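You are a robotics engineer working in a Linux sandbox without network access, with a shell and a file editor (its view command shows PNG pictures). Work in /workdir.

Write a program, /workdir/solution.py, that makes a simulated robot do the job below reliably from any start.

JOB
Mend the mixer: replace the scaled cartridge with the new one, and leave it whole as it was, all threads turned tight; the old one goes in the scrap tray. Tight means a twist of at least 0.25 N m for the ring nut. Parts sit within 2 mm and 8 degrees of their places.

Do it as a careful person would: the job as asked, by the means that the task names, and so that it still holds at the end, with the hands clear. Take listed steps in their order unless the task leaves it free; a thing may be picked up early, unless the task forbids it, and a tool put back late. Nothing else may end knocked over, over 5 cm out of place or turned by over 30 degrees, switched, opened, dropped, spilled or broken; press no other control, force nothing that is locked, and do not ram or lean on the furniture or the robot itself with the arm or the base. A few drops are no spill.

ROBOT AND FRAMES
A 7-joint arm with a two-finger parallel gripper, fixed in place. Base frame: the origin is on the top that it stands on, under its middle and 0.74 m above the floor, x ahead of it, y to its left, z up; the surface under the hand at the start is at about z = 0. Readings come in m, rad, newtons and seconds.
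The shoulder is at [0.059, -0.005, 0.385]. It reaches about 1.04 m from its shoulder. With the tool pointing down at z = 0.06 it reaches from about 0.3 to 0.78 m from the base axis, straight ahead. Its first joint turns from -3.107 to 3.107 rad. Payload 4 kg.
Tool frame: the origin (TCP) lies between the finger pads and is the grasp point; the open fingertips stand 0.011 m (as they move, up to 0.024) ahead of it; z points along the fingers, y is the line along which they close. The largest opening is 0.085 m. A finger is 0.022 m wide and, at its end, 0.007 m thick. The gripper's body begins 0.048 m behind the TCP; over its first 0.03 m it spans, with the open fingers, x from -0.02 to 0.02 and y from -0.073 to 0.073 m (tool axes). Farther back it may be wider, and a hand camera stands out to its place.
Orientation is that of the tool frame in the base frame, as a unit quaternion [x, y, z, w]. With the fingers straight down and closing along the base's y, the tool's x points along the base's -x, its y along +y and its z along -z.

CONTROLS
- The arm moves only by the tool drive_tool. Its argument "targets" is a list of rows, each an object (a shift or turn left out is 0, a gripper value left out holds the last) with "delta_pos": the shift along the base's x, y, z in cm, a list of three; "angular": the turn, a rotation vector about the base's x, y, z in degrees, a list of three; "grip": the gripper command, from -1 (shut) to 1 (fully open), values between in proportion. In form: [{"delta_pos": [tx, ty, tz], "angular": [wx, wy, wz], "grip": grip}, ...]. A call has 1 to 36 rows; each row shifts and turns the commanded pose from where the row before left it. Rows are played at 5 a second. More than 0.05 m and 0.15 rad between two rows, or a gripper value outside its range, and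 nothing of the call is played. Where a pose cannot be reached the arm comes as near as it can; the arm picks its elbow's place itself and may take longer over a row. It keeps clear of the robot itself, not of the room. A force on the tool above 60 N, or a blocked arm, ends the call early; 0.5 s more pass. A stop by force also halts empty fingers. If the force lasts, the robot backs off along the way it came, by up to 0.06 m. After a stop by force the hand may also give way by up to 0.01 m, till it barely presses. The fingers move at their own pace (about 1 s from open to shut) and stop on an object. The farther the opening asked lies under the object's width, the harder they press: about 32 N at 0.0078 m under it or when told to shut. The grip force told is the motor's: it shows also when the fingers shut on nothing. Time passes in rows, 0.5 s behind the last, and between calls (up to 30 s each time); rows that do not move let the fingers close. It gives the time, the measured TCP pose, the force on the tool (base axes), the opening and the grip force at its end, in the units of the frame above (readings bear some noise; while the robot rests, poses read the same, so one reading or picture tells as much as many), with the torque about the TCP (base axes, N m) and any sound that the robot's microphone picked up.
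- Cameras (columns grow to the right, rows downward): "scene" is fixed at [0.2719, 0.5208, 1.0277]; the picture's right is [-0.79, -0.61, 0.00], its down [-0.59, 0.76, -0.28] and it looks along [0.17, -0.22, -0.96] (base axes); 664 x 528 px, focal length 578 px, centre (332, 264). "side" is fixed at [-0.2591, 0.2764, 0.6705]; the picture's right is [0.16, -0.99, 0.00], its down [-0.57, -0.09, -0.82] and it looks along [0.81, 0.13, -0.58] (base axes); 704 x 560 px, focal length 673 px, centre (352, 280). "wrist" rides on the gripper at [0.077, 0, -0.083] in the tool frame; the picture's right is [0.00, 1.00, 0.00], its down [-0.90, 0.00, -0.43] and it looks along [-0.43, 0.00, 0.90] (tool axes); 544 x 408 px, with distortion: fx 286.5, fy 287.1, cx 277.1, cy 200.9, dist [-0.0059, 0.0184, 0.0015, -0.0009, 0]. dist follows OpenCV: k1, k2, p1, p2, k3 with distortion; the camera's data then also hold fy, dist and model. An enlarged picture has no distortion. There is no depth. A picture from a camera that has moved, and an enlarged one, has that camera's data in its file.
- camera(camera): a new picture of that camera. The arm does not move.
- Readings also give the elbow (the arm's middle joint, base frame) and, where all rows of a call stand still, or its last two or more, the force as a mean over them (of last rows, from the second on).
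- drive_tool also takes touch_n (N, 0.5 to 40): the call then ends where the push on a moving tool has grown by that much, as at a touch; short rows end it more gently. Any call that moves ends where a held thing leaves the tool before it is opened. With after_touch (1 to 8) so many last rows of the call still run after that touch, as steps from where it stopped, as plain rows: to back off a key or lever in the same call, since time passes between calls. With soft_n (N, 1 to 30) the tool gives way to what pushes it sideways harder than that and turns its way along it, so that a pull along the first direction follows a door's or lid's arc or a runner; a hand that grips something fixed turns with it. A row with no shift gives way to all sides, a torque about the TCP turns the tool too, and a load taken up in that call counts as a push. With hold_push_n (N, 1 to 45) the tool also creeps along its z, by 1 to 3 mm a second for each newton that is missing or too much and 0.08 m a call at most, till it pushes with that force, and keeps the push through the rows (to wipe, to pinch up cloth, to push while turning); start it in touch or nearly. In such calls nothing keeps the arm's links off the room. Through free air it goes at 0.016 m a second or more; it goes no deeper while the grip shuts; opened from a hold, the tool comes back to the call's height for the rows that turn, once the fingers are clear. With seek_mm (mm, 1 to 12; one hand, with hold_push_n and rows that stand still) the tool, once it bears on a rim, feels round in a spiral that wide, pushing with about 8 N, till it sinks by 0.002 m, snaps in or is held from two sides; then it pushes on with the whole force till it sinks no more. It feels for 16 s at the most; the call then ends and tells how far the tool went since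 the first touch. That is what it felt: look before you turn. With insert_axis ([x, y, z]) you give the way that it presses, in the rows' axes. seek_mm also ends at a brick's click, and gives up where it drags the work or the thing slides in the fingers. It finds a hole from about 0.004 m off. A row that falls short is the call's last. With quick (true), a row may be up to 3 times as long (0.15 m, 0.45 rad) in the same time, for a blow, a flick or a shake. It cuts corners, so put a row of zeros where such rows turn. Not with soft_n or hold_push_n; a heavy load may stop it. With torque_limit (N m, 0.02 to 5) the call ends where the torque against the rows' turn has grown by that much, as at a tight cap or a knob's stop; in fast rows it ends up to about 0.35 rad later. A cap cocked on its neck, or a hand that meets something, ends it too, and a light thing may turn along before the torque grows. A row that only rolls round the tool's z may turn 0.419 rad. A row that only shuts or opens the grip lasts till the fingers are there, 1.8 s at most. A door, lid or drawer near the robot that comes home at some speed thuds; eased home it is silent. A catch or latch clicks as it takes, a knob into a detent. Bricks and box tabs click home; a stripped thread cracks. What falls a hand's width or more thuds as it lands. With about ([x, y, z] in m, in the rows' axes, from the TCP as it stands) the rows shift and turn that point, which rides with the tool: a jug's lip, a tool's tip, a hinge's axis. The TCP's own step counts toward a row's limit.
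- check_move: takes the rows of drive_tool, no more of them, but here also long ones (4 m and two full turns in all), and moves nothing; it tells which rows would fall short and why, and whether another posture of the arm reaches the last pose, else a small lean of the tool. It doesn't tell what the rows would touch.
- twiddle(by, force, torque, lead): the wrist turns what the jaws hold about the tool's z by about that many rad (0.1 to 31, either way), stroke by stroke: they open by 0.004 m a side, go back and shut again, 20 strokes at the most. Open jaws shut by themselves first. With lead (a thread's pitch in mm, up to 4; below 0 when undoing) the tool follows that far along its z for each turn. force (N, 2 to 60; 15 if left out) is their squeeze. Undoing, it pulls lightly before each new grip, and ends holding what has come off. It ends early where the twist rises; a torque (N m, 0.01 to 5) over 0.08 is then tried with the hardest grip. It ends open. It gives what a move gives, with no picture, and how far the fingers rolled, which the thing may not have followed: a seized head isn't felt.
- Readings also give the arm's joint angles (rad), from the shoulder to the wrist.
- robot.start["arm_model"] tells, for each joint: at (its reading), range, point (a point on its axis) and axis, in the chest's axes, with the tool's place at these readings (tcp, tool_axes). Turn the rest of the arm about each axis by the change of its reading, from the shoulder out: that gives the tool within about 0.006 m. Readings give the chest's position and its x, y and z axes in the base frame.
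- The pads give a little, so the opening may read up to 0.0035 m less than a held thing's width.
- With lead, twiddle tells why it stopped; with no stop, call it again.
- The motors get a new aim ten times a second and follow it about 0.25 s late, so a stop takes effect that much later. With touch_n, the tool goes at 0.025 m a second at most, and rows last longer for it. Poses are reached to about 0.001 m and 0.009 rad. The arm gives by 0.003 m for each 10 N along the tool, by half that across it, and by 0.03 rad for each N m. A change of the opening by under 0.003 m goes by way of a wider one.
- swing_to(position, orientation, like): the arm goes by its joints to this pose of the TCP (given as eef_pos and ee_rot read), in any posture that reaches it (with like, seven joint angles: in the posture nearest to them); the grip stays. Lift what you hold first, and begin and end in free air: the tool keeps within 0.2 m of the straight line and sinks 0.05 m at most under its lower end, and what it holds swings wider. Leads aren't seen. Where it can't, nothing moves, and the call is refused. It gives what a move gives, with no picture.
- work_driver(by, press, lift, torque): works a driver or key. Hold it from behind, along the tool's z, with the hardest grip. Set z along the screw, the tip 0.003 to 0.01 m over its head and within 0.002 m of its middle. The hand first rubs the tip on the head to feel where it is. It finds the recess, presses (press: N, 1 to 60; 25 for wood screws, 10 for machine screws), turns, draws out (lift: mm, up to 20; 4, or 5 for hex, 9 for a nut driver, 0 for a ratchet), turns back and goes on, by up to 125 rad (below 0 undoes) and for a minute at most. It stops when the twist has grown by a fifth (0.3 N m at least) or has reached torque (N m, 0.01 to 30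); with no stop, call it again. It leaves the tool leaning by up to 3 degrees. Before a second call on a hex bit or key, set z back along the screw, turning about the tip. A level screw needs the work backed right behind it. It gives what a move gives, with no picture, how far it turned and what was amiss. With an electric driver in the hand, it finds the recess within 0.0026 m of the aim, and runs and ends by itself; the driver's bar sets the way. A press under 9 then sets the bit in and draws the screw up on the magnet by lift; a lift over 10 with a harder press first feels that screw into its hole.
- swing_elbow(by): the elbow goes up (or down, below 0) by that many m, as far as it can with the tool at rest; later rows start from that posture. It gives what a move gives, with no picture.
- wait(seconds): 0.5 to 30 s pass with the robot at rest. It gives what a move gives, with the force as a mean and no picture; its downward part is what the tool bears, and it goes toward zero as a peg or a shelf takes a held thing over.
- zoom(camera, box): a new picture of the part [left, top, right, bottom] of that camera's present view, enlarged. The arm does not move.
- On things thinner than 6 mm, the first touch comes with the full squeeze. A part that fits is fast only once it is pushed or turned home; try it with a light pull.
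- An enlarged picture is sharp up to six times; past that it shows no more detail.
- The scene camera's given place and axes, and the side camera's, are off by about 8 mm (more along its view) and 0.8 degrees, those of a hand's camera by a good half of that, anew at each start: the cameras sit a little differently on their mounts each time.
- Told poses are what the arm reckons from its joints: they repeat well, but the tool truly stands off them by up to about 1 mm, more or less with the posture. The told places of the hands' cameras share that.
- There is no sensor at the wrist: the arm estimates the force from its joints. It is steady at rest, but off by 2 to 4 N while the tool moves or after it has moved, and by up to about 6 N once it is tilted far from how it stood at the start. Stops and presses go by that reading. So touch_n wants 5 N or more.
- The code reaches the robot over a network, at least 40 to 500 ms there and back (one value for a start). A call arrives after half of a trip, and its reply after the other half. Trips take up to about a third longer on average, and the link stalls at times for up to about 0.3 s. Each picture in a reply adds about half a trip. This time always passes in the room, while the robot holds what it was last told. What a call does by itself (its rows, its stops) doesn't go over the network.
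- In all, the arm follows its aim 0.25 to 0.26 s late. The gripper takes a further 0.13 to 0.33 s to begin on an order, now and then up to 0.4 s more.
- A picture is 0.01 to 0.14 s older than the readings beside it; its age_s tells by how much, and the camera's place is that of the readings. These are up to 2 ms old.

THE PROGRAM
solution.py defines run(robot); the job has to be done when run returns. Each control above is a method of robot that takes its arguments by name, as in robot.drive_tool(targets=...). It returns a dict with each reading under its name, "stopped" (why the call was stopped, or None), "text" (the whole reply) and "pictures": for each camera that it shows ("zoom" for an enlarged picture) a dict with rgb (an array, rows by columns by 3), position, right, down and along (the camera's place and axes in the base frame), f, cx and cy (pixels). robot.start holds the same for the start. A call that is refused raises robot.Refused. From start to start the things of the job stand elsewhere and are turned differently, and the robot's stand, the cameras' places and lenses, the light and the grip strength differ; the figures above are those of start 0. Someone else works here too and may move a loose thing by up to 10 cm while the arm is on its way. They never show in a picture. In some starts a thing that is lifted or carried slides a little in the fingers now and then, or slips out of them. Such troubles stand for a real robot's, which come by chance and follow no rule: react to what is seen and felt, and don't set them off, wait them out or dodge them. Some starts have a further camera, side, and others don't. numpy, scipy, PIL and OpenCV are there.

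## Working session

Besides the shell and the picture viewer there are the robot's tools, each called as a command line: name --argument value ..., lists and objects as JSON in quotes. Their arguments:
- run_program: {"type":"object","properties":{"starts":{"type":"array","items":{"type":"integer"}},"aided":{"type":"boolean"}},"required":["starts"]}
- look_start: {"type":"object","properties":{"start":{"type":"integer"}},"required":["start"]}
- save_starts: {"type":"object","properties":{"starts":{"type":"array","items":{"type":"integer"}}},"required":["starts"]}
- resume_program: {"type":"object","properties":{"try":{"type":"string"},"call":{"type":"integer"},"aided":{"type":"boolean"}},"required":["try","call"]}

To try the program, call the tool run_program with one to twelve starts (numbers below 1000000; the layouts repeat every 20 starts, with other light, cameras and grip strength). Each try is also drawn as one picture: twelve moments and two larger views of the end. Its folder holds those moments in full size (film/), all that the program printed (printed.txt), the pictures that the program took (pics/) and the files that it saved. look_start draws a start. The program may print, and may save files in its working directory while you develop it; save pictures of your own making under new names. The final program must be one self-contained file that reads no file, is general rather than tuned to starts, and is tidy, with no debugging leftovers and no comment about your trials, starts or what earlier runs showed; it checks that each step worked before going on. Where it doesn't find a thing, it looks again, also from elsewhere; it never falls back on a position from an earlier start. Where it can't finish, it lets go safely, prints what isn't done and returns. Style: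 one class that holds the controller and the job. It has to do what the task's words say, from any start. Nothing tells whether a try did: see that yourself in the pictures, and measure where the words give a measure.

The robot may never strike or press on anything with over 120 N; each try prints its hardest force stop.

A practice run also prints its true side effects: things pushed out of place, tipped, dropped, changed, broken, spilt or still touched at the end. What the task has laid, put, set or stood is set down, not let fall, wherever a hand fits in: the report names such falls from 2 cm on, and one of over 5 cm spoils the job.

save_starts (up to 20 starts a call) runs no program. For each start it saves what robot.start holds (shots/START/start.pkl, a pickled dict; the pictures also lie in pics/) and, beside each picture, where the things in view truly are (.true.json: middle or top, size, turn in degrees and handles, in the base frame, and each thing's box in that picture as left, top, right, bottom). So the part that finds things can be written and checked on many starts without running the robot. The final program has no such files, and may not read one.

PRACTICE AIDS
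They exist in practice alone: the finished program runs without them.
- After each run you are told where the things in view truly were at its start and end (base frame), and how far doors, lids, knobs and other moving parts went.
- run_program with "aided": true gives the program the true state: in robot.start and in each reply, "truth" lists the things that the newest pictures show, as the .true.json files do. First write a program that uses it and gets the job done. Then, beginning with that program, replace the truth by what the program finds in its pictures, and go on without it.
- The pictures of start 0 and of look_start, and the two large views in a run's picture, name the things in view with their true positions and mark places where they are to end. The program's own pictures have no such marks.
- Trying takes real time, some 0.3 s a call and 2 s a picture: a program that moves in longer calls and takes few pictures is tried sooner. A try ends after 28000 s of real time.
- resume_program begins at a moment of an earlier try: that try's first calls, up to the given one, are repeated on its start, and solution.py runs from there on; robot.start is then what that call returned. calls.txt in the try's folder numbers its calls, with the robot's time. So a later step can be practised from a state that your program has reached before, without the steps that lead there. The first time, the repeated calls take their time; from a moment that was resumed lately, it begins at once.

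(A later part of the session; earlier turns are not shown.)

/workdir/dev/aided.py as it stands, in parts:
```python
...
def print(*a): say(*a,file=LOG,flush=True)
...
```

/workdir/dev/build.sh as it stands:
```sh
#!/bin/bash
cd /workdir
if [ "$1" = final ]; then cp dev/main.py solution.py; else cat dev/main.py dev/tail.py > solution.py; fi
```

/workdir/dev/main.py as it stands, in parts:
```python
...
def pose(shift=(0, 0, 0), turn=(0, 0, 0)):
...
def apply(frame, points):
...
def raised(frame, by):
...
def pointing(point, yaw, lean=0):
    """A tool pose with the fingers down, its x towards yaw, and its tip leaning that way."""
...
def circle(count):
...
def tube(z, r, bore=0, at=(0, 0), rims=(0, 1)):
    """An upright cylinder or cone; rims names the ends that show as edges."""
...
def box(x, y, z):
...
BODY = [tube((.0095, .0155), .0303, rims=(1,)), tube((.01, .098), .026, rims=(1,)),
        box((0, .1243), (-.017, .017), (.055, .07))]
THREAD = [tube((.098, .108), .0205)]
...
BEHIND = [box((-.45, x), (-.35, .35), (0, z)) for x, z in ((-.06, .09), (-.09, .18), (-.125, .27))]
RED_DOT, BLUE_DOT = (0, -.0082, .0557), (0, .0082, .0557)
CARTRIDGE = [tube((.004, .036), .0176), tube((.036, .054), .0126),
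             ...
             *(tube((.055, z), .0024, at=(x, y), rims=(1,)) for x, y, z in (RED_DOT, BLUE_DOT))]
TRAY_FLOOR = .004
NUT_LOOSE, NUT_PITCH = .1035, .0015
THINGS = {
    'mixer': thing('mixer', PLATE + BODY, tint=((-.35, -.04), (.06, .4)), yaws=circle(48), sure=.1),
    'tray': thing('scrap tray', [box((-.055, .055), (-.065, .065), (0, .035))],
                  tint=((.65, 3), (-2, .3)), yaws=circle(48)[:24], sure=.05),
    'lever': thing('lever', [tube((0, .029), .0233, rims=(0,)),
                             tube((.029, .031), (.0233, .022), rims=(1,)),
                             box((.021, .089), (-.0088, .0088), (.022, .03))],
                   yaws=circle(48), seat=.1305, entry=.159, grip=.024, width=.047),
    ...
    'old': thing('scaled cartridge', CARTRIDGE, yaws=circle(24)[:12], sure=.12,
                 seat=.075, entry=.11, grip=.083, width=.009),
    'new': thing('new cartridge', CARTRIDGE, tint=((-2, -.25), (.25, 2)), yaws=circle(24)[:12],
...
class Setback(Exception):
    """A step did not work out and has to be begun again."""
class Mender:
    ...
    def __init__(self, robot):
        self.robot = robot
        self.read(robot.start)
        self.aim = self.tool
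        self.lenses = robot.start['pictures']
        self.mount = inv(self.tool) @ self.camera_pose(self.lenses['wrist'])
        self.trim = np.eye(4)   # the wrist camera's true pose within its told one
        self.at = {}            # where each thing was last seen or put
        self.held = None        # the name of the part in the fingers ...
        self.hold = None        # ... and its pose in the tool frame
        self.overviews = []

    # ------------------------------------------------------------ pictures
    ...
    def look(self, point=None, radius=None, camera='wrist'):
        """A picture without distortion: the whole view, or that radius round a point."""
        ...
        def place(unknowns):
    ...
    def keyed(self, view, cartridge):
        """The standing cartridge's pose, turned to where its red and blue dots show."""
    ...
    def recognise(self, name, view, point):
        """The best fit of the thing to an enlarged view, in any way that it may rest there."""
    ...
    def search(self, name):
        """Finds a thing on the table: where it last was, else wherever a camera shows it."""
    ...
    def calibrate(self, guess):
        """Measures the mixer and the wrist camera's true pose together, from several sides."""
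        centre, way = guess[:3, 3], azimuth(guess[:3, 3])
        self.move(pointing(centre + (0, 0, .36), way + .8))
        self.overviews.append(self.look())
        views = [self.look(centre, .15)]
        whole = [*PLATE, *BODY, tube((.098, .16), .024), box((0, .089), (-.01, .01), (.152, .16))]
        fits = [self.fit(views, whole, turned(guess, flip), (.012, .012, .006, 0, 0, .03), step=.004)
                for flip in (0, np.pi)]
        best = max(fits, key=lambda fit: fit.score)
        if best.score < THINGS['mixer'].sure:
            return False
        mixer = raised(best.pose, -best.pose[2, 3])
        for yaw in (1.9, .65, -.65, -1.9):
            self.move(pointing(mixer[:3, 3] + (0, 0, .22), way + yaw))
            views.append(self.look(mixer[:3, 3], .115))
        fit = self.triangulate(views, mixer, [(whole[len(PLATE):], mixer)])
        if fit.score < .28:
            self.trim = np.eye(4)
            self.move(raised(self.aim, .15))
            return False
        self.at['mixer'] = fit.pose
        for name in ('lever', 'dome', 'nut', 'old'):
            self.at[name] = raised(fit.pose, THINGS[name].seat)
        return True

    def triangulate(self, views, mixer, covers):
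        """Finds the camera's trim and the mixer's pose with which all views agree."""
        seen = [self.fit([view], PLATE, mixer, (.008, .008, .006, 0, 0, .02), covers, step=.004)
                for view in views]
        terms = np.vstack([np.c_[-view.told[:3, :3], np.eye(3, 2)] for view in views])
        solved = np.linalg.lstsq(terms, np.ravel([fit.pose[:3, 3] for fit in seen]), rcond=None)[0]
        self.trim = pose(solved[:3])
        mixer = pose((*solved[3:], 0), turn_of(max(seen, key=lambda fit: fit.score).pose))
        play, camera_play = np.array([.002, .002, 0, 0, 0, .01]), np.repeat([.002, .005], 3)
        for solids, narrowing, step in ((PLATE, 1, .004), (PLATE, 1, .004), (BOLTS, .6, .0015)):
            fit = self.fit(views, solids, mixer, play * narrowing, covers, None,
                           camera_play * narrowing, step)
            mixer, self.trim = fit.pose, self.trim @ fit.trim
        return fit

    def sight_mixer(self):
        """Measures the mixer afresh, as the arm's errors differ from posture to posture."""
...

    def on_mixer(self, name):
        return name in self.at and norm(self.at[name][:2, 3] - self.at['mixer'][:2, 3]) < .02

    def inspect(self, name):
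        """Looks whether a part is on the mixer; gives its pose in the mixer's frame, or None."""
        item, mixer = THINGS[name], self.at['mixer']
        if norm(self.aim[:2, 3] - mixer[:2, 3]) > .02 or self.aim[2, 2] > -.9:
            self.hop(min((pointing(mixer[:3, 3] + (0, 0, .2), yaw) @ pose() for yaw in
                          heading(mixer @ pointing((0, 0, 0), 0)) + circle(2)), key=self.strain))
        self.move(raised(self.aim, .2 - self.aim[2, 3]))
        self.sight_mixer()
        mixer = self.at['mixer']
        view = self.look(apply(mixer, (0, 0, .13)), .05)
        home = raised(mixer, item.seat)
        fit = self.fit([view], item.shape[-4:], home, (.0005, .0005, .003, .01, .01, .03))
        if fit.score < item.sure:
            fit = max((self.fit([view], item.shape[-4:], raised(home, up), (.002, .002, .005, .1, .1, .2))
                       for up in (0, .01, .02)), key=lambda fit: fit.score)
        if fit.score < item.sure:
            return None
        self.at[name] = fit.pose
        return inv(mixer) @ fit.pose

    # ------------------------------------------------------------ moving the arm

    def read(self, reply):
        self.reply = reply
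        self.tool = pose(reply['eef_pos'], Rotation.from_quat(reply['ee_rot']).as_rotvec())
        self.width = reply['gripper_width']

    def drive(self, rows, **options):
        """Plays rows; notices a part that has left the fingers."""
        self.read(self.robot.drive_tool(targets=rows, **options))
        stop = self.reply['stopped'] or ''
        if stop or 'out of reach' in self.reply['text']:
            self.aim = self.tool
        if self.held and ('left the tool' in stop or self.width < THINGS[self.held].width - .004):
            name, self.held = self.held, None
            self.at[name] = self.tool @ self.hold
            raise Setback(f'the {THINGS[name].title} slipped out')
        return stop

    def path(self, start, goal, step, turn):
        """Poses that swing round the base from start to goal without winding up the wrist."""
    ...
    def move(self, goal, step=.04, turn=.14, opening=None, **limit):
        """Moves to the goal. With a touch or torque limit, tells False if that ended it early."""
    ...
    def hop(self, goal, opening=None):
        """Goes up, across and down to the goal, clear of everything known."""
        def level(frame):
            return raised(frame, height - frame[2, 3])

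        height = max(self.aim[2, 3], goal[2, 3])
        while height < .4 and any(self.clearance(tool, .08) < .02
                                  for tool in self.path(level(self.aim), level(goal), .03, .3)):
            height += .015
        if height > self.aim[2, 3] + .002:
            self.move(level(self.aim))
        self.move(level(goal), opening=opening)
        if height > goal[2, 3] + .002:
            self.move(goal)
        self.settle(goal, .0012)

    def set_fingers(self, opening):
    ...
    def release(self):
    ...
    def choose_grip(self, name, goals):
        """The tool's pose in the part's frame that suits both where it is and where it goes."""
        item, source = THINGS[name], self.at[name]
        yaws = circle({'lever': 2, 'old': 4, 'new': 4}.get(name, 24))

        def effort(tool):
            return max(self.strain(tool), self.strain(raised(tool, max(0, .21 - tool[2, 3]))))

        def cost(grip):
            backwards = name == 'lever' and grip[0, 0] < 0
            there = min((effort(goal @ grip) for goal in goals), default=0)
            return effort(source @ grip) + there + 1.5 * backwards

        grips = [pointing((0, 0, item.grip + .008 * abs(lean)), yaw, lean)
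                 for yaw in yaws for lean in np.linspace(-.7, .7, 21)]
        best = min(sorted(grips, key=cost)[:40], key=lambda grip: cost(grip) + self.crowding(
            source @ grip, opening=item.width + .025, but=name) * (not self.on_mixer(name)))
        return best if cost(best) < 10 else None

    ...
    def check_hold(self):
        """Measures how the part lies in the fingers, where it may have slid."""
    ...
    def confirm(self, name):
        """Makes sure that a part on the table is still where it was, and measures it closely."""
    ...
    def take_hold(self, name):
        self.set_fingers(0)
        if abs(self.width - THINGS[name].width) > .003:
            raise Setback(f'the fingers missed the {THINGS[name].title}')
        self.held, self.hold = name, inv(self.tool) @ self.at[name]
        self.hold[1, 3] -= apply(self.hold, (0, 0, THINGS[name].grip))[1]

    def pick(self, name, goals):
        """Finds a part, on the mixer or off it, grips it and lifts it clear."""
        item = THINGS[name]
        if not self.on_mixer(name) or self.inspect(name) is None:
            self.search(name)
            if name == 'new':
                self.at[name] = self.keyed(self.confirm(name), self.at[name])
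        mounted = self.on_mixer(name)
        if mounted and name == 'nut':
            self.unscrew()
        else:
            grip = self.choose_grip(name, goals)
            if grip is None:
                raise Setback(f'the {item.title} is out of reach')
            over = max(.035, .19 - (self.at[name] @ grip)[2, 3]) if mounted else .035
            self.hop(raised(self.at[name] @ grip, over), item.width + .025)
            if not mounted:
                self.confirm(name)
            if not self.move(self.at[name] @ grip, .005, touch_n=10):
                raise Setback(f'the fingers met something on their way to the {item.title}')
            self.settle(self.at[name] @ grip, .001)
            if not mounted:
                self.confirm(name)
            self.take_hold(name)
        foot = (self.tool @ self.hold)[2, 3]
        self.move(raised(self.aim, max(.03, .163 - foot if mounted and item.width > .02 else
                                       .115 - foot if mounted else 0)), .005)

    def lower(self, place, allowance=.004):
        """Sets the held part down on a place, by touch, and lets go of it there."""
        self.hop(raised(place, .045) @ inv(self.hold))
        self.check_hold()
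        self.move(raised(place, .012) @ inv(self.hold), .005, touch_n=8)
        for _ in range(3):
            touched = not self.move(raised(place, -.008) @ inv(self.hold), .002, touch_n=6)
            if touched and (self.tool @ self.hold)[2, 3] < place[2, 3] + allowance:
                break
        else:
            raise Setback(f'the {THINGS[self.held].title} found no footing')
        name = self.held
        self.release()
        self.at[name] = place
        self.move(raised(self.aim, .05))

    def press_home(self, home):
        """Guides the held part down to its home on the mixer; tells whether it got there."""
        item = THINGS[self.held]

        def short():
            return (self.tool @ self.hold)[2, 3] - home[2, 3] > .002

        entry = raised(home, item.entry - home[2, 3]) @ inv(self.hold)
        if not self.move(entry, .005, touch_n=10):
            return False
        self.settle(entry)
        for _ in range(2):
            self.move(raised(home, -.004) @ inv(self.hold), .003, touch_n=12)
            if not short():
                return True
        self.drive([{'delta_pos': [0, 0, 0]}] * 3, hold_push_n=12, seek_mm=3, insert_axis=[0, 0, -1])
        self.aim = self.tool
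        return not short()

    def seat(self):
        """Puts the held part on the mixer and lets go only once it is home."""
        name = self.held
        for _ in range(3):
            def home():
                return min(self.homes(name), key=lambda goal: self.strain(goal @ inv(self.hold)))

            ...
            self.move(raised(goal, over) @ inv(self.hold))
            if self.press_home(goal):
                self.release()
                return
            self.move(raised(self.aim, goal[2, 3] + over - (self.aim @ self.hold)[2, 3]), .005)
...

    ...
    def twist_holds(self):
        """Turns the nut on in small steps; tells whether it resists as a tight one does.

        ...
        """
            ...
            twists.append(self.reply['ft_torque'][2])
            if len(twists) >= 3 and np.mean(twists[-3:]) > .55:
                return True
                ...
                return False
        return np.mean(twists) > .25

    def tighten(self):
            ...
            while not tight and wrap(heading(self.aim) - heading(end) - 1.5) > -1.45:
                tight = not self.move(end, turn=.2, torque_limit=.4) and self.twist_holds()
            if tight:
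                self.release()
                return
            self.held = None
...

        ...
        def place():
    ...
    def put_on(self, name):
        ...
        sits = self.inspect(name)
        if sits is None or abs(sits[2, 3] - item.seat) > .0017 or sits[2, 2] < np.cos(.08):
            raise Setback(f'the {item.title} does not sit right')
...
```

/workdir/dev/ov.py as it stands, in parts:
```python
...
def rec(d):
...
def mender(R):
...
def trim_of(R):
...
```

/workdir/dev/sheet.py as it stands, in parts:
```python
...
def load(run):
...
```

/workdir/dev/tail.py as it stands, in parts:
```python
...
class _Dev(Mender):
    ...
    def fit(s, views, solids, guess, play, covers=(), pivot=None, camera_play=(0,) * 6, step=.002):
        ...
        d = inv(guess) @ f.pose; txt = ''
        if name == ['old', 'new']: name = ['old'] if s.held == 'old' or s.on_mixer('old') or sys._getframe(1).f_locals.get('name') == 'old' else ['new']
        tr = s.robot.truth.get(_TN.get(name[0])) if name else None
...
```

```bash
cd /workdir; python - <<'E'
import pickle
R=pickle.load(open('runs/016_start12/rec.pkl','rb'))
print(R['calls'][240][2]['text']); 
for i in range(236,246): print(i+1,[ (t['centre'],t['tilt']) for t in R['calls'][i][2].get('truth') or [] if t['name']=='dome cover'])
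print([k for k in R['calls'][54][2]], R['calls'][54][2].get('heard'))
E
grep -E "FIT (230|23[0-9]|24[0-5]) " runs/016_start12/log.txt | cut -c1-220; grep -h "heard: snap" runs/016_start*/log.txt | sed -E 's/ q=\[[^]]*\]//' | cut -c1-110; grep -h "heard: pop" runs/016_start*/log.txt | sed -E 's/ q=\[[^]]*\]//' | cut -c1-110 | head -3
```

```text
t: 476.7
eef_pos: [0.5499, -0.0402, 0.1182]
ee_rot: [1.0, 0.002, 0.011, -0.004]
contact_force: [0.6, 1.2, 1.8]
mean force: [-0.22, 0.3, 7.32]
ft_torque: [0.01, -0.13, 0.27]
gripper_width: 0.0517
finger_force: 36.0
joint angles: [-0.45, 0.89, -0.588, 1.7, 0.677, 0.742, -0.469]
elbow: [0.3501, -0.1471, 0.6519]
joints allow a turn about the tool's z of: [4.014, -3.84]
the tool went since the first touch: [-0.002, 0.0003, -0.0172]
chest position: [0.0, -0.0, 0.3847]
chest axes: [[1.0, 0.0, 0.0], [0.0, 1.0, 0.0], [0.0, 0.0, 1.0]]
stopped in row 3: it sank and bears again, or is held from two sides; the commanded pose is now the measured one
237 [([0.551, -0.041, 0.2], 0)]
238 [([0.551, -0.04, 0.14], 0)]
239 [([0.552, -0.041, 0.132], 1)]
240 [([0.552, -0.041, 0.132], 1)]
241 [([0.55, -0.04, 0.114], 1)]
242 [([0.55, -0.04, 0.114], 0)]
243 [([0.55, -0.04, 0.114], 0)]
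244 [([0.55, -0.04, 0.114], 0)]
245 [([0.55, -0.04, 0.114], 0)]
246 [([0.55, -0.04, 0.114], 0)]
['stopped', 'text', 't', 'eef_pos', 'ee_rot', 'contact_force', 'ft_torque', 'gripper_width', 'finger_force', 'joint angles', 'elbow', "joints allow a turn about the tool's z of", 'chest position', 'chest axes', 'heard', 'truth', 'pictures'] pop
   FIT 230 confirm<pick<put_on ['dome'] score=0.323 at=[ 0.3759  0.2594 -0.    ] d=[0. 0. 0.] [ 0.  0. -0.] err=[-0.1 -0.6  0.2] yaw=-135 tilt=0.0/0 cpu=0.06
   FIT 235 check_hold<seat<put_on ['dome'] score=0.286 at=[ 0.5508 -0.0401  0.1858] d=[-0.5 -0.1  0.7] [-0.1  0.2  0. ] err=[ 0.9 -0.1  1. ] yaw=-135 tilt=0.4/0 cpu=0.06
   FIT 235 check_hold<seat<put_on ['dome'] score=0.291 at=[ 0.5508 -0.0401  0.1859] d=[-0.5 -0.1  0.8] [-0.1  0.4  0. ] err=[ 0.9 -0.1  1.1] yaw=-135 tilt=0.5/0 cpu=0.07
   FIT 236 sight_mixer<seat<put_on ['mixer'] score=0.326 at=[ 0.5506 -0.0401  0.    ] d=[-0.3 -0.3  0. ] [ 0.  0. -0.]  cpu=0.04
   FIT 244 sight_mixer<inspect<put_on ['mixer'] score=0.409 at=[ 0.5506 -0.0401  0.    ] d=[-0.  0.  0.] [ 0.  0. -0.]  cpu=0.04
   FIT 245 inspect<put_on<logged ['dome'] score=0.212 at=[ 0.5508 -0.0407  0.0984] d=[-0.6 -0.2  0.4] [ 0.1 -0.1 -0. ] err=[ 0.8 -0.7  0.6] yaw=-12 tilt=0.1/0 cpu=0.06
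260 press_home<seat<put_on t=405.4 p=[0.4525 0.325  0.122 ] psi=45.5 lean=0.5 F=[-1.2, -1.1, 10.5] Tz=0.0 w=0.
275 press_home<seat<put_on t=414.6 p=[ 0.4999 -0.0901  0.1218] psi=-13.6 lean=0.4 F=[-0.4, 0.9, -2.2] Tz=0.19 
248 press_home<seat<put_on t=403.2 p=[ 0.4508 -0.0905  0.1225] psi=-14.6 lean=-0.2 F=[0.5, -0.5, 1.4] Tz=0.03 
320 press_home<seat<put_on t=485.5 p=[ 0.0095 -0.4005  0.1224] psi=-90.6 lean=0.2 F=[-0.3, 1.7, 9.4] Tz=-0.01 
249 press_home<seat<put_on t=381.8 p=[ 0.4993 -0.0403  0.1225] psi=0.5 lean=0.1 F=[1.8, 3.1, 0.0] Tz=0.06 w=0.
265 press_home<seat<put_on t=432.1 p=[0.4993 0.01   0.1221] psi=0.8 lean=0.1 F=[-3.2, -0.5, 11.1] Tz=0.13 w=0.
260 press_home<seat<put_on t=403.1 p=[ 0.5509 -0.1409  0.1222] psi=-15.1 lean=0.3 F=[-2.5, -0.9, 10.8] Tz=0.1 
354 press_home<seat<put_on t=650.6 p=[ 0.4668 -0.1695  0.1229] psi=-14.8 lean=-0.2 F=[-0.1, -0.5, 10.5] Tz=0.3
49 pick<take_off<logged t=68.5 p=[0.4521 0.3258 0.187 ] psi=44.9 lean=-0.2 F=[-0.2, 1.2, -1.0] Tz=-0.12 w=0.05
48 pick<take_off<logged t=64.9 p=[ 0.4992 -0.0898  0.1867] psi=-14.6 lean=-0.4 F=[0.3, -0.1, 0.4] Tz=-0.01 w=0
48 pick<take_off<logged t=72.0 p=[ 0.4498 -0.0905  0.1869] psi=-15.1 lean=0.1 F=[0.3, 0.7, -0.5] Tz=0.07 w=0.0
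```

```bash
cd /workdir; cp dev/main.py dev/main_v1.py; python - <<'E'
s=open('dev/main.py').read()
def rep(a,b,n=1):
    global s
    assert s.count(a)>=1,a
    s=s.replace(a,b)
def between(a,b,new):
    global s
    i=s.index(a); j=s.index(b,i); s=s[:i]+new+s[j:]
between("RED_DOT, BLUE_DOT =","TRAY_FLOOR =",'''RED_DOT, BLUE_DOT = (0, -.0081, .0567), (0, .0081, .0567)
CARTRIDGE = [tube((.005, .037), .0176), tube((.037, .055), .0126),
             tube((.055, .0565), (.0126, .011), rims=()),
             box((-.0045, .0045), (-.0045, .0045), (.0565, .0783)),
             *(tube((.055, z), .0022, at=(x, y), rims=(1,)) for x, y, z in (RED_DOT, BLUE_DOT))]
''')
rep("box((-.055, .055), (-.065, .065), (0, .035))","box((-.052, .052), (-.062, .062), (0, .035))")
rep("box((.021, .089), (-.0088, .0088), (.022, .03))","box((.021, .089), (-.009, .009), (.022, .03))")
rep("grip=.083, width=.009","grip=.082, width=.009")
rep("np.repeat([.002, .005], 3)","np.repeat([.004, .006], 3)")
rep('''        self.overviews = []
''','''        self.mounted = set()    # the parts that are, or may have fallen, on the mixer
        self.handled = set()    # the parts that the fingers have closed on
        self.sound = ''         # the last thing heard
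        self.overviews = []
''')
rep('''        for name in ('lever', 'dome', 'nut', 'old'):
            self.at[name] = raised(fit.pose, THINGS[name].seat)
''','''        self.mounted = {'lever', 'dome', 'nut', 'old'}
        for name in sorted(self.mounted):
            self.at[name] = raised(fit.pose, THINGS[name].seat)
''')
between("    def on_mixer(self, name):","    # ------------------------------------------------------------ moving the arm",'''    def inspect(self, name):
        """Looks whether a part is on the mixer; gives its pose in the mixer's frame, or None."""
        item, mixer = THINGS[name], self.at['mixer']
        if norm(self.aim[:2, 3] - mixer[:2, 3]) > .02 or self.aim[2, 2] > -.9:
            self.hop(min((mixer @ pointing((0, 0, .2), yaw) for yaw in circle(4)), key=self.strain))
        self.move(raised(self.aim, .2 - self.aim[2, 3]))
        self.sight_mixer()
        mixer = self.at['mixer']
        view = self.look(apply(mixer, (0, 0, .13)), .05)
        home, covers = raised(mixer, item.seat), [(BODY + THREAD, mixer)]
        fit = self.fit([view], item.shape, home, (.0005, .0005, .003, .01, .01, .03), covers)
        if fit.score < item.sure:
            fit = max((self.fit([view], item.shape, raised(home, up), (.002, .002, .005, .1, .1, .2),
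                                covers) for up in (0, .01, .02)), key=lambda fit: fit.score)
        if fit.score < item.sure:
            return None
        self.at[name] = fit.pose
        return inv(mixer) @ fit.pose

    def locate(self, name):
        """Finds a part, on the mixer or off it."""
        if name in self.mounted and (self.inspect(name) is not None or name not in self.handled):
            return
        self.mounted.discard(name)
        self.search(name)
        if name == 'new':
            self.at[name] = self.keyed(self.confirm(name), self.at[name])

''')
rep('''        self.width = reply['gripper_width']
''','''        self.width = reply['gripper_width']
        self.sound = reply.get('heard', self.sound)
''')
rep('''        self.robot = robot
        self.read(robot.start)
''','''        self.robot = robot
        self.sound = ''         # the last thing heard
        self.read(robot.start)
''')
rep('''        self.sound = ''         # the last thing heard
        self.overviews = []
''','''        self.overviews = []
''')
rep('''            self.at[name] = self.tool @ self.hold
            raise Setback(f'the {THINGS[name].title} slipped out')
''','''            self.at[name] = self.tool @ self.hold
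            if norm(self.tool[:2, 3] - self.at['mixer'][:2, 3]) < .1:
                self.mounted.add(name)
            raise Setback(f'the {THINGS[name].title} slipped out')
''')
rep("* (not self.on_mixer(name)))","* (name not in self.mounted))")
rep('''        self.set_fingers(0)
        if abs(''','''        self.set_fingers(0)
        self.handled.add(name)
        self.mounted.discard(name)
        if abs(''')
rep('''        if not self.on_mixer(name) or self.inspect(name) is None:
            self.search(name)
            if name == 'new':
                self.at[name] = self.keyed(self.confirm(name), self.at[name])
        mounted = self.on_mixer(name)
''','''        self.locate(name)
        mounted = name in self.mounted
''')
between("    def lower(self, place","    def press_home(",'''    def lower(self, place):
        """Sets the held part down on a place, by touch, and lets go of it there."""
        name = self.held
        self.hop(raised(place, .045) @ inv(self.hold))
        self.check_hold()
        self.move(raised(place, .012) @ inv(self.hold), .005, touch_n=8)
        before = np.inf
        for _ in range(4):
            touched = not self.move(raised(place, -.012) @ inv(self.hold), .002, touch_n=6)
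            high = (self.tool @ self.hold)[2, 3] - place[2, 3]
            if touched and (high < .002 or before - .001 < high < .016):
                break
            before = high
        else:
            raise Setback(f'the {THINGS[name].title} found no footing')
        self.release()
        self.at[name] = place
        self.move(raised(self.aim, .05))

''')
rep("- home[2, 3] > .002","- home[2, 3] > .003")
rep('''    def seat(self):
''','''    def snap_in(self):
        """Eases the dome up and presses it down again till it is heard to snap."""
        for _ in range(3):
            if 'snap' in self.sound:
                break
            self.move(raised(self.aim, .008), .004)
            self.move(raised(self.aim, -.014), .003, touch_n=15)
        return 'snap' in self.sound

    def seat(self):
''')
rep('''            if self.press_home(goal):
                self.release()
''','''            self.sound = ''
            if self.press_home(goal) and (name != 'dome' or self.snap_in()):
                self.release()
                self.mounted.add(name)
''')
rep('''            if len(twists) >= 3 and np.mean(twists[-3:]) > .55:''','''            if len(twists) >= 3 and np.mean(twists[-3:]) > .4:''')
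rep("return np.mean(twists) > .25","return np.mean(twists) > .2")
rep('''                tight = not self.move(end, turn=.2, torque_limit=.4) and self.twist_holds()
            if tight:
                self.release()
''','''                free = self.move(end, turn=.2 if stroke < 6 else .08, torque_limit=.4)
                tight = not free and self.twist_holds()
            if tight:
                self.release()
                self.mounted.add('nut')
''')
rep("abs(sits[2, 3] - item.seat) > .0017","abs(sits[2, 3] - item.seat) > .003")
rep("self.move(level(goal), opening=opening)","self.move(level(goal), .025 if self.held else .04, opening=opening)")
open('dev/main.py','w').write(s)
t=open('dev/tail.py').read()
t=t.replace("s.on_mixer('old')","'old' in s.mounted")
open('dev/tail.py','w').write(t)
E
grep -n "on_mixer" dev/main.py
cat > dev/t_ins.py <<'E'
import sys,glob; sys.path.insert(0,'/workdir/dev')
from ov import *
import collections
np.set_printoptions(precision=1,suppress=True,linewidth=200)
O=collections.defaultdict(list)
for d in sorted(glob.glob('runs/01[56]_start*')):
    R=rec(d); m=mender(R); mixer=None; seen=set()
    for f in R['fits']:
        if f['who'].startswith('sight_mixer'): mixer=f['pose']; m.trim=trim_of(R)
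        if f['who'].startswith('inspect') and f['views'][0] not in seen:
            seen.add(f['views'][0]); v=view(R,f['views'][0],m); has=f['name'][0]
            for name in {'lever':['lever'],'dome':['dome','lever'],'nut':['nut','dome'],'old':['old','nut'],'new':['new','nut']}[has]:
                item=THINGS[name]; home=raised(mixer,item.seat); cov=[(BODY+THREAD,mixer)]
                g=m.fit([v],item.shape,home,(.0005,.0005,.003,.01,.01,.03),cov)
                w=0
                if name!=has: w=max(m.fit([v],item.shape,raised(home,up),(.002,.002,.005,.1,.1,.2),cov).score for up in (0,.01,.02))
                O[has,name].append((g.score,(g.pose[2,3]-item.seat)*1000,w))
        if f['name']==['tray'] and f['views'][0] not in seen:
            seen.add(f['views'][0]); v=view(R,f['views'][0],m); m.at={'mixer':[x for x in R['fits'] if x['who'].startswith('calibrate')][-1]['pose']}
            g=m.recognise('tray',v,f['pose'][:3,3]+(0,0,.02)); O['tray',bool(v.hand)].append((g.score,*(apply(inv(m.at['mixer']),g.pose[:3,3])[:2]-(.04,-.27))*1000))
for k,v in O.items():
    v=np.array(v); print(k,len(v),'score %.2f %.2f %.2f'%tuple(np.percentile(v[:,0],[0,50,100])),'z',np.sort(v[:,1]), 'wide max %.2f'%v[:,2].max() if k[0]!='tray' else np.sort(v[:,2]))
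E
OMP_NUM_THREADS=1 timeout 550 python dev/t_ins.py
```

```text
('tray', False) 12 score 0.15 0.17 0.21 z [-26.8 -24.8 -18.9 -12.3 -11.3   3.8   6.4   8.1   8.5   9.6  10.1  14.1] [-33.1 -24.4 -16.6  -9.9  -8.2  -3.3  -2.7  -0.1   4.4   7.6  10.8  12.7]
('lever', 'lever') 22 score 0.21 0.22 0.25 z [-1.  -0.7 -0.7 -0.4 -0.4 -0.3 -0.2 -0.1 -0.1  0.4  0.6  1.   1.1  1.1  1.1  1.2  1.2  1.3  1.5  1.6  1.6  1.6] wide max 0.00
('dome', 'dome') 22 score 0.20 0.24 0.27 z [0.  0.  0.1 0.1 0.3 0.3 0.3 0.3 0.4 0.4 0.4 0.4 0.4 0.5 0.5 0.5 0.7 0.7 0.8 0.8 0.8 1. ] wide max 0.00
('dome', 'lever') 22 score 0.09 0.11 0.16 z [-5.7 -5.6 -5.4 -5.1 -4.8 -4.8 -4.7 -4.4 -4.3 -4.2 -4.2 -4.1 -4.1 -4.  -4.  -3.9 -3.6 -3.5 -3.5 -3.5 -3.4 -2.9] wide max 0.16
('nut', 'nut') 23 score 0.17 0.20 0.22 z [-0.2 -0.2 -0.1 -0.   0.   0.   0.1  0.2  0.2  0.3  0.3  0.4  0.4  0.5  0.5  0.6  0.6  0.7  0.7  0.8  0.8  0.9  4.9] wide max 0.00
('nut', 'dome') 23 score 0.12 0.14 0.20 z [-9.8 -9.7 -9.5 -9.1 -5.  -2.8 -2.7 -2.7 -2.5 -2.3 -2.2 -1.9 -1.7 -1.6 -1.3 -1.3 -1.3 -1.1 -0.9 -0.9 -0.7  0.7  0.7] wide max 0.23
('old', 'old') 13 score 0.12 0.19 0.23 z [-2.  -0.6 -0.5 -0.5 -0.4 -0.1 -0.   0.   0.   0.2  0.2  0.2  0.6] wide max 0.00
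('old', 'nut') 13 score 0.07 0.08 0.10 z [-9.6 -8.4 -8.1 -8.  -7.7 -7.  -6.4 -6.  -6.   3.6  4.4  4.7  4.9] wide max 0.24
('tray', True) 31 score 0.16 0.20 0.27 z [-8.8 -3.8 -3.8 -2.1 -1.2 -1.2 -1.2 -1.1 -1.  -0.9 -0.9 -0.6 -0.3 -0.3 -0.2 -0.2 -0.1  0.   0.3  0.3  0.4  0.5  0.5  0.6  1.5  1.6  1.6  1.6  1.7  1.7  8.4] [-10.2  -0.6  -0.4  -0.4  -0.4  -0.4  -0.3  -0.3  -0.3  -0.2  -0.2  -0.2  -0.2  -0.1  -0.1  -0.1  -0.1  -0.1  -0.1  -0.1  -0.1  -0.   -0.   -0.    0.    0.1   0.2   0.3   0.4   1.4   7.2]
('new', 'new') 36 score 0.29 0.33 0.35 z [-0.4 -0.4 -0.2 -0.1 -0.1  0.   0.   0.   0.1  0.1  0.1  0.1  0.1  0.1  0.2  0.2  0.2  0.3  0.3  0.3  0.4  0.4  0.4  0.5  0.5  0.5  0.5  0.5  0.6  0.7  0.7  0.8  0.8  0.9  0.9  1. ] wide max 0.00
('new', 'nut') 36 score 0.07 0.08 0.10 z [-8.  -6.3 -5.2 -5.1 -2.3 -2.1 -2.  -1.2 -1.2 -1.1  1.6  2.9  3.1  4.5  4.5  4.6  4.8  5.   5.1  6.3  6.4  6.9  6.9  7.   7.   7.2  7.4  7.7  7.9  7.9  8.   8.2  8.3  8.3  9.1  9.5] wide max 0.25
```

```bash
cd /workdir; python - <<'E'
s=open('dev/main.py').read()
a='''        if fit.score < item.sure:
            return None
        self.at[name] = fit.pose
        return inv(mixer) @ fit.pose'''
assert a in s
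s=s.replace(a,a.replace("if fit.score < item.sure:","if fit.score < item.sure or fit.pose[2, 3] < item.seat - .003:"))
open('dev/main.py','w').write(s)
E
dev/build.sh dev
```

```text
(no output)
```

run_program --starts '[13,14,15,16,17,18,19,25,28,29,32,20]' --aided true

```text
start 13: the program ran to its end; ended at 409 s after 278 calls; force stops 0; side effects: none; picture: runs/017_start13/film.png
truly, at the start (base frame, m): new cartridge middle [0.409, 0.101, 0.04], turned 77.0 degrees; tap lever middle [0.55, 0.043, 0.146], turned 180.0 degrees; dome cover middle [0.55, 0.01, 0.114], turned 180.0 degrees; mixer scrap top [0.82, 0.05, 0.004], turned 180.0 degrees; leaflet middle [0.571, -0.193, 0.133], turned -166.0 degrees
truly, at the end (base frame, m): new cartridge middle [0.551, 0.01, 0.114], turned 179.0 degrees; tap lever middle [0.551, 0.043, 0.146], turned 179.0 degrees; dome cover middle [0.55, 0.01, 0.114], turned -167.0 degrees; scaled cartridge middle [0.803, 0.049, 0.044], turned 180.0 degrees; mixer scrap top [0.82, 0.05, 0.004], turned -180.0 degrees; leaflet middle [0.571, -0.193, 0.133], turned -166.0 degrees; scrap tray middle [0.82, 0.05, 0.018], turned -180.0 degrees
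The mixer is mended.

start 14: the program ran to its end; ended at 226 s after 156 calls; force stops 1, the hardest at 80 N; side effects: none; picture: runs/017_start14/film.png
truly, at the start (base frame, m): new cartridge middle [0.222, 0.178, 0.04], turned -50.0 degrees; tap lever middle [0.358, 0.349, 0.146], turned -135.0 degrees; dome cover middle [0.382, 0.325, 0.114], turned -135.0 degrees; mixer scrap top [0.545, 0.544, 0.004], turned -135.0 degrees
truly, at the end (base frame, m): new cartridge middle [0.222, 0.178, 0.04], turned -50.0 degrees; tap lever middle [0.37, 0.564, 0.016], turned 136.0 degrees; ring nut middle [0.362, 0.449, 0.009], turned 165.0 degrees; dome cover middle [0.152, 0.414, 0.016], turned -135.0 degrees; scaled cartridge middle [0.382, 0.325, 0.115], turned -135.0 degrees; mixer scrap top [0.545, 0.544, 0.004], turned -135.0 degrees; scrap tray middle [0.545, 0.544, 0.018], turned -135.0 degrees; leaflet middle [0.5, 0.143, 0.133], turned -128.0 degrees
Trying again: the ring nut slipped out.
Trying again: the ring nut is no longer where it was.
Trying again: the arm did not get there (stopped in row 7: the force on the tool passed its limit at 80 N (the readings are from after the stop); the commanded pose is now the measured one).
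Trying again: the ring nut is no longer where it was.
Trying again: the ring nut is no longer where it was.
Stopped, as the ring nut is no longer where it was. Not done: taking off the ring nut, scrapping the scaled cartridge, fitting the new cartridge, fitting the ring nut, fitting the dome cover, fitting the lever.

start 15: the program ran to its end; ended at 376 s after 335 calls; force stops 0; side effects: none; picture: runs/017_start15/film.png
truly, at the start (base frame, m): new cartridge middle [0.335, 0.078, 0.04], turned 157.0 degrees; tap lever middle [0.55, -0.107, 0.146], turned 180.0 degrees; dome cover middle [0.55, -0.14, 0.114], turned 180.0 degrees; mixer scrap top [0.82, -0.1, 0.004], turned 180.0 degrees; leaflet middle [0.583, -0.36, 0.133], turned -179.0 degrees
truly, at the end (base frame, m): new cartridge middle [0.463, 0.02, 0.017], turned -104.0 degrees; tap lever middle [0.626, 0.109, 0.016], turned 135.0 degrees; ring nut middle [0.699, 0.034, 0.009], turned -139.0 degrees; dome cover middle [0.475, 0.11, 0.016], turned -135.0 degrees; scaled cartridge middle [0.802, -0.099, 0.044], turned 180.0 degrees; mixer scrap top [0.82, -0.1, 0.004], turned 180.0 degrees; scrap tray middle [0.82, -0.1, 0.018], turned 180.0 degrees
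Trying again: the new cartridge slipped out.
Trying again: the new cartridge is not to be seen.
Trying again: the new cartridge is not to be seen.
Trying again: the new cartridge is not to be seen.
Trying again: the new cartridge is not to be seen.
Stopped, as the new cartridge is not to be seen. Not done: fitting the new cartridge, fitting the ring nut, fitting the dome cover, fitting the lever.

start 16: the program ran to its end; ended at 455 s after 267 calls; force stops 0; side effects: none; picture: runs/017_start16/film.png
truly, at the start (base frame, m): new cartridge middle [0.456, 0.067, 0.04], turned 115.0 degrees; tap lever middle [0.45, -0.107, 0.146], turned 180.0 degrees; dome cover middle [0.45, -0.14, 0.114], turned 180.0 degrees; mixer scrap top [0.72, -0.1, 0.004], turned 180.0 degrees; leaflet middle [0.483, -0.36, 0.133], turned -168.0 degrees
truly, at the end (base frame, m): new cartridge middle [0.45, -0.14, 0.114], turned -179.0 degrees; tap lever middle [0.449, -0.107, 0.146], turned -179.0 degrees; dome cover middle [0.45, -0.14, 0.114], turned -119.0 degrees; scaled cartridge middle [0.704, -0.1, 0.044], turned 165.0 degrees; mixer scrap top [0.72, -0.1, 0.004], turned -180.0 degrees; leaflet middle [0.483, -0.36, 0.133], turned -168.0 degrees; scrap tray middle [0.72, -0.1, 0.018], turned -180.0 degrees
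The mixer is mended.

start 17: the program ran to its end; ended at 418 s after 278 calls; force stops 1, the hardest at 92 N; side effects: none; picture: runs/017_start17/film.png
truly, at the start (base frame, m): new cartridge middle [0.191, 0.313, 0.04], turned 108.0 degrees; tap lever middle [0.156, 0.55, 0.146], turned -90.0 degrees; dome cover middle [0.19, 0.55, 0.114], turned -90.0 degrees; mixer scrap top [0.15, 0.82, 0.004], turned -90.0 degrees; leaflet middle [0.401, 0.675, 0.133], turned -99.0 degrees
truly, at the end (base frame, m): new cartridge middle [0.191, 0.55, 0.114], turned -90.0 degrees; tap lever middle [0.157, 0.55, 0.146], turned -90.0 degrees; dome cover middle [0.19, 0.55, 0.114], turned -74.0 degrees; scaled cartridge middle [0.141, 0.814, 0.044], turned -90.0 degrees; mixer scrap top [0.15, 0.82, 0.004], turned -90.0 degrees; leaflet middle [0.401, 0.675, 0.133], turned -99.0 degrees; scrap tray middle [0.15, 0.82, 0.018], turned -90.0 degrees
Trying again: the arm did not get there (stopped in row 4: the force on the tool passed its limit at 92 N (the readings are from after the stop); the commanded pose is now the measured one).
The mixer is mended.

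start 18: the program ran to its end; ended at 431 s after 276 calls; force stops 0; side effects: none; picture: runs/017_start18/film.png
truly, at the start (base frame, m): new cartridge middle [0.423, -0.13, 0.04], turned 17.0 degrees; tap lever middle [0.55, -0.057, 0.146], turned 180.0 degrees; dome cover middle [0.55, -0.09, 0.114], turned 180.0 degrees; mixer scrap top [0.82, -0.05, 0.004], turned 180.0 degrees; leaflet middle [0.424, -0.342, 0.133], turned -163.0 degrees
truly, at the end (base frame, m): new cartridge middle [0.55, -0.091, 0.114], turned 179.0 degrees; tap lever middle [0.55, -0.057, 0.146], turned -180.0 degrees; dome cover middle [0.55, -0.09, 0.114], turned -120.0 degrees; scaled cartridge middle [0.802, -0.049, 0.044], turned -180.0 degrees; mixer scrap top [0.82, -0.05, 0.004], turned -180.0 degrees; leaflet middle [0.424, -0.342, 0.133], turned -163.0 degrees; scrap tray middle [0.82, -0.05, 0.018], turned -180.0 degrees
The mixer is mended.

start 19: the program ran to its end; ended at 526 s after 286 calls; force stops 0; side effects: none; picture: runs/017_start19/film.png
truly, at the start (base frame, m): new cartridge middle [0.279, 0.095, 0.04], turned 69.0 degrees; tap lever middle [0.45, 0.093, 0.146], turned 180.0 degrees; dome cover middle [0.45, 0.06, 0.114], turned 180.0 degrees; mixer scrap top [0.72, 0.1, 0.004], turned 180.0 degrees
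truly, at the end (base frame, m): new cartridge middle [0.45, 0.059, 0.114], turned 180.0 degrees; tap lever middle [0.449, 0.093, 0.146], turned -179.0 degrees; dome cover middle [0.45, 0.06, 0.114], turned -160.0 degrees; scaled cartridge middle [0.703, 0.094, 0.044], turned -165.0 degrees; mixer scrap top [0.72, 0.1, 0.004], turned 180.0 degrees; leaflet middle [0.412, -0.25, 0.133], turned 177.0 degrees; scrap tray middle [0.72, 0.1, 0.018], turned 180.0 degrees
Trying again: the lever is no longer where it was.
The mixer is mended.

start 25: the program ran to its end; ended at 336 s after 258 calls; force stops 0; side effects: none; picture: runs/017_start25/film.png
truly, at the start (base frame, m): new cartridge middle [0.187, -0.21, 0.04], turned 148.0 degrees; tap lever middle [0.349, -0.429, 0.146], turned 135.0 degrees; dome cover middle [0.325, -0.452, 0.114], turned 135.0 degrees; mixer scrap top [0.545, -0.615, 0.004], turned 135.0 degrees; leaflet middle [0.127, -0.597, 0.133], turned 142.0 degrees
truly, at the end (base frame, m): new cartridge middle [0.326, -0.452, 0.115], turned 136.0 degrees; tap lever middle [0.562, -0.441, 0.016], turned 45.0 degrees; ring nut middle [0.442, -0.349, 0.009], turned 9.0 degrees; dome cover middle [0.414, -0.221, 0.016], turned 74.0 degrees; scaled cartridge middle [0.533, -0.601, 0.044], turned 134.0 degrees; mixer scrap top [0.545, -0.615, 0.004], turned 135.0 degrees; scrap tray middle [0.545, -0.615, 0.018], turned 135.0 degrees; leaflet middle [0.127, -0.597, 0.133], turned 142.0 degrees
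Trying again: the dome cover slipped out.
Trying again: the ring nut slipped out.
Trying again: the ring nut is no longer where it was.
Trying again: the ring nut is no longer where it was.
Trying again: the ring nut is no longer where it was.
Trying again: the ring nut is no longer where it was.
Stopped, as the ring nut is no longer where it was. Not done: fitting the ring nut, fitting the dome cover, fitting the lever.

start 28: the program ran to its end; ended at 416 s after 287 calls; force stops 0; side effects: none; picture: runs/017_start28/film.png
truly, at the start (base frame, m): new cartridge middle [0.226, 0.805, 0.04], turned 21.0 degrees; tap lever middle [0.244, 0.55, 0.146], turned 90.0 degrees; dome cover middle [0.21, 0.55, 0.114], turned 90.0 degrees; mixer scrap top [0.25, 0.28, 0.004], turned 90.0 degrees; scrap tray middle [0.25, 0.28, 0.018], turned 90.0 degrees; leaflet middle [-0.042, 0.566, 0.133], turned 81.0 degrees
truly, at the end (base frame, m): new cartridge middle [0.21, 0.55, 0.114], turned 91.0 degrees; tap lever middle [0.244, 0.549, 0.146], turned 89.0 degrees; dome cover middle [0.21, 0.55, 0.114], turned 74.0 degrees; scaled cartridge middle [0.251, 0.279, 0.044], turned 60.0 degrees; mixer scrap top [0.25, 0.28, 0.004], turned 90.0 degrees; leaflet middle [-0.042, 0.566, 0.133], turned 81.0 degrees; scrap tray middle [0.25, 0.28, 0.018], turned 90.0 degrees
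The mixer is mended.

start 29: the program ran to its end; ended at 474 s after 327 calls; force stops 1, the hardest at 88 N; side effects: none; picture: runs/017_start29/film.png
truly, at the start (base frame, m): new cartridge middle [0.377, 0.124, 0.04], turned -89.0 degrees; tap lever middle [0.55, 0.093, 0.146], turned 180.0 degrees; dome cover middle [0.55, 0.06, 0.114], turned 180.0 degrees; mixer scrap top [0.82, 0.1, 0.004], turned 180.0 degrees; leaflet middle [0.508, -0.147, 0.133], turned 177.0 degrees
truly, at the end (base frame, m): new cartridge middle [0.551, 0.06, 0.114], turned -180.0 degrees; tap lever middle [0.627, 0.31, 0.016], turned 135.0 degrees; dome cover middle [0.55, 0.06, 0.114], turned -166.0 degrees; scaled cartridge middle [0.803, 0.097, 0.044], turned -165.0 degrees; mixer scrap top [0.82, 0.1, 0.004], turned 180.0 degrees; leaflet middle [0.523, -0.286, 0.133], turned -175.0 degrees; scrap tray middle [0.82, 0.1, 0.018], turned 180.0 degrees
Trying again: the lever is no longer where it was.
Trying again: the lever is no longer where it was.
Trying again: the lever is no longer where it was.
Trying again: the arm did not get there (stopped in row 4: the force on the tool passed its limit at 88 N (the readings are from after the stop); the commanded pose is now the measured one).
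Trying again: the lever is no longer where it was.
Stopped, as the lever is no longer where it was. Not done: fitting the lever.

start 32: the program ran to its end; ended at 423 s after 286 calls; force stops 0; side effects: none; picture: runs/017_start32/film.png
truly, at the start (base frame, m): new cartridge middle [0.509, 0.176, 0.04], turned 54.0 degrees; tap lever middle [0.55, -0.007, 0.146], turned 180.0 degrees; dome cover middle [0.55, -0.04, 0.114], turned 180.0 degrees; mixer scrap top [0.82, 0.0, 0.004], turned 180.0 degrees
truly, at the end (base frame, m): new cartridge middle [0.551, -0.04, 0.114], turned -180.0 degrees; tap lever middle [0.551, -0.007, 0.146], turned 179.0 degrees; dome cover middle [0.55, -0.04, 0.114], turned -159.0 degrees; scaled cartridge middle [0.803, -0.003, 0.044], turned 180.0 degrees; mixer scrap top [0.82, 0.0, 0.004], turned -180.0 degrees; leaflet middle [0.43, -0.225, 0.133], turned 177.0 degrees; scrap tray middle [0.82, 0.0, 0.018], turned -180.0 degrees
Trying again: the ring nut is no longer where it was.
The mixer is mended.

start 20: the program ran to its end; ended at 735 s after 536 calls; force stops 1, the hardest at 60 N; side effects: none; picture: runs/017_start20/film.png
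truly, at the start (base frame, m): new cartridge middle [0.242, 0.16, 0.04], turned 112.0 degrees; tap lever middle [0.429, 0.349, 0.146], turned -135.0 degrees; dome cover middle [0.453, 0.325, 0.114], turned -135.0 degrees; mixer scrap top [0.615, 0.544, 0.004], turned -135.0 degrees; leaflet middle [0.651, 0.121, 0.133], turned -132.0 degrees
truly, at the end (base frame, m): new cartridge middle [0.453, 0.326, 0.114], turned -133.0 degrees; tap lever middle [0.408, 0.592, 0.019], turned 40.0 degrees; dome cover middle [0.453, 0.325, 0.114], turned -149.0 degrees; scaled cartridge middle [0.602, 0.534, 0.044], turned -136.0 degrees; mixer scrap top [0.615, 0.544, 0.004], turned -135.0 degrees
Trying again: the lever slipped out.
Trying again: the lever is no longer where it was.
Trying again: the lever slipped out.
Trying again: the lever is no longer where it was.
Trying again: the lever is not to be seen.
Trying again: the lever is out of reach.
Stopped, as the arm did not get there (stopped in row 21: the force on the tool passed its limit at 60 N (the readings are from after the stop); the commanded pose is now the measured one). Not done: fitting the lever.
```

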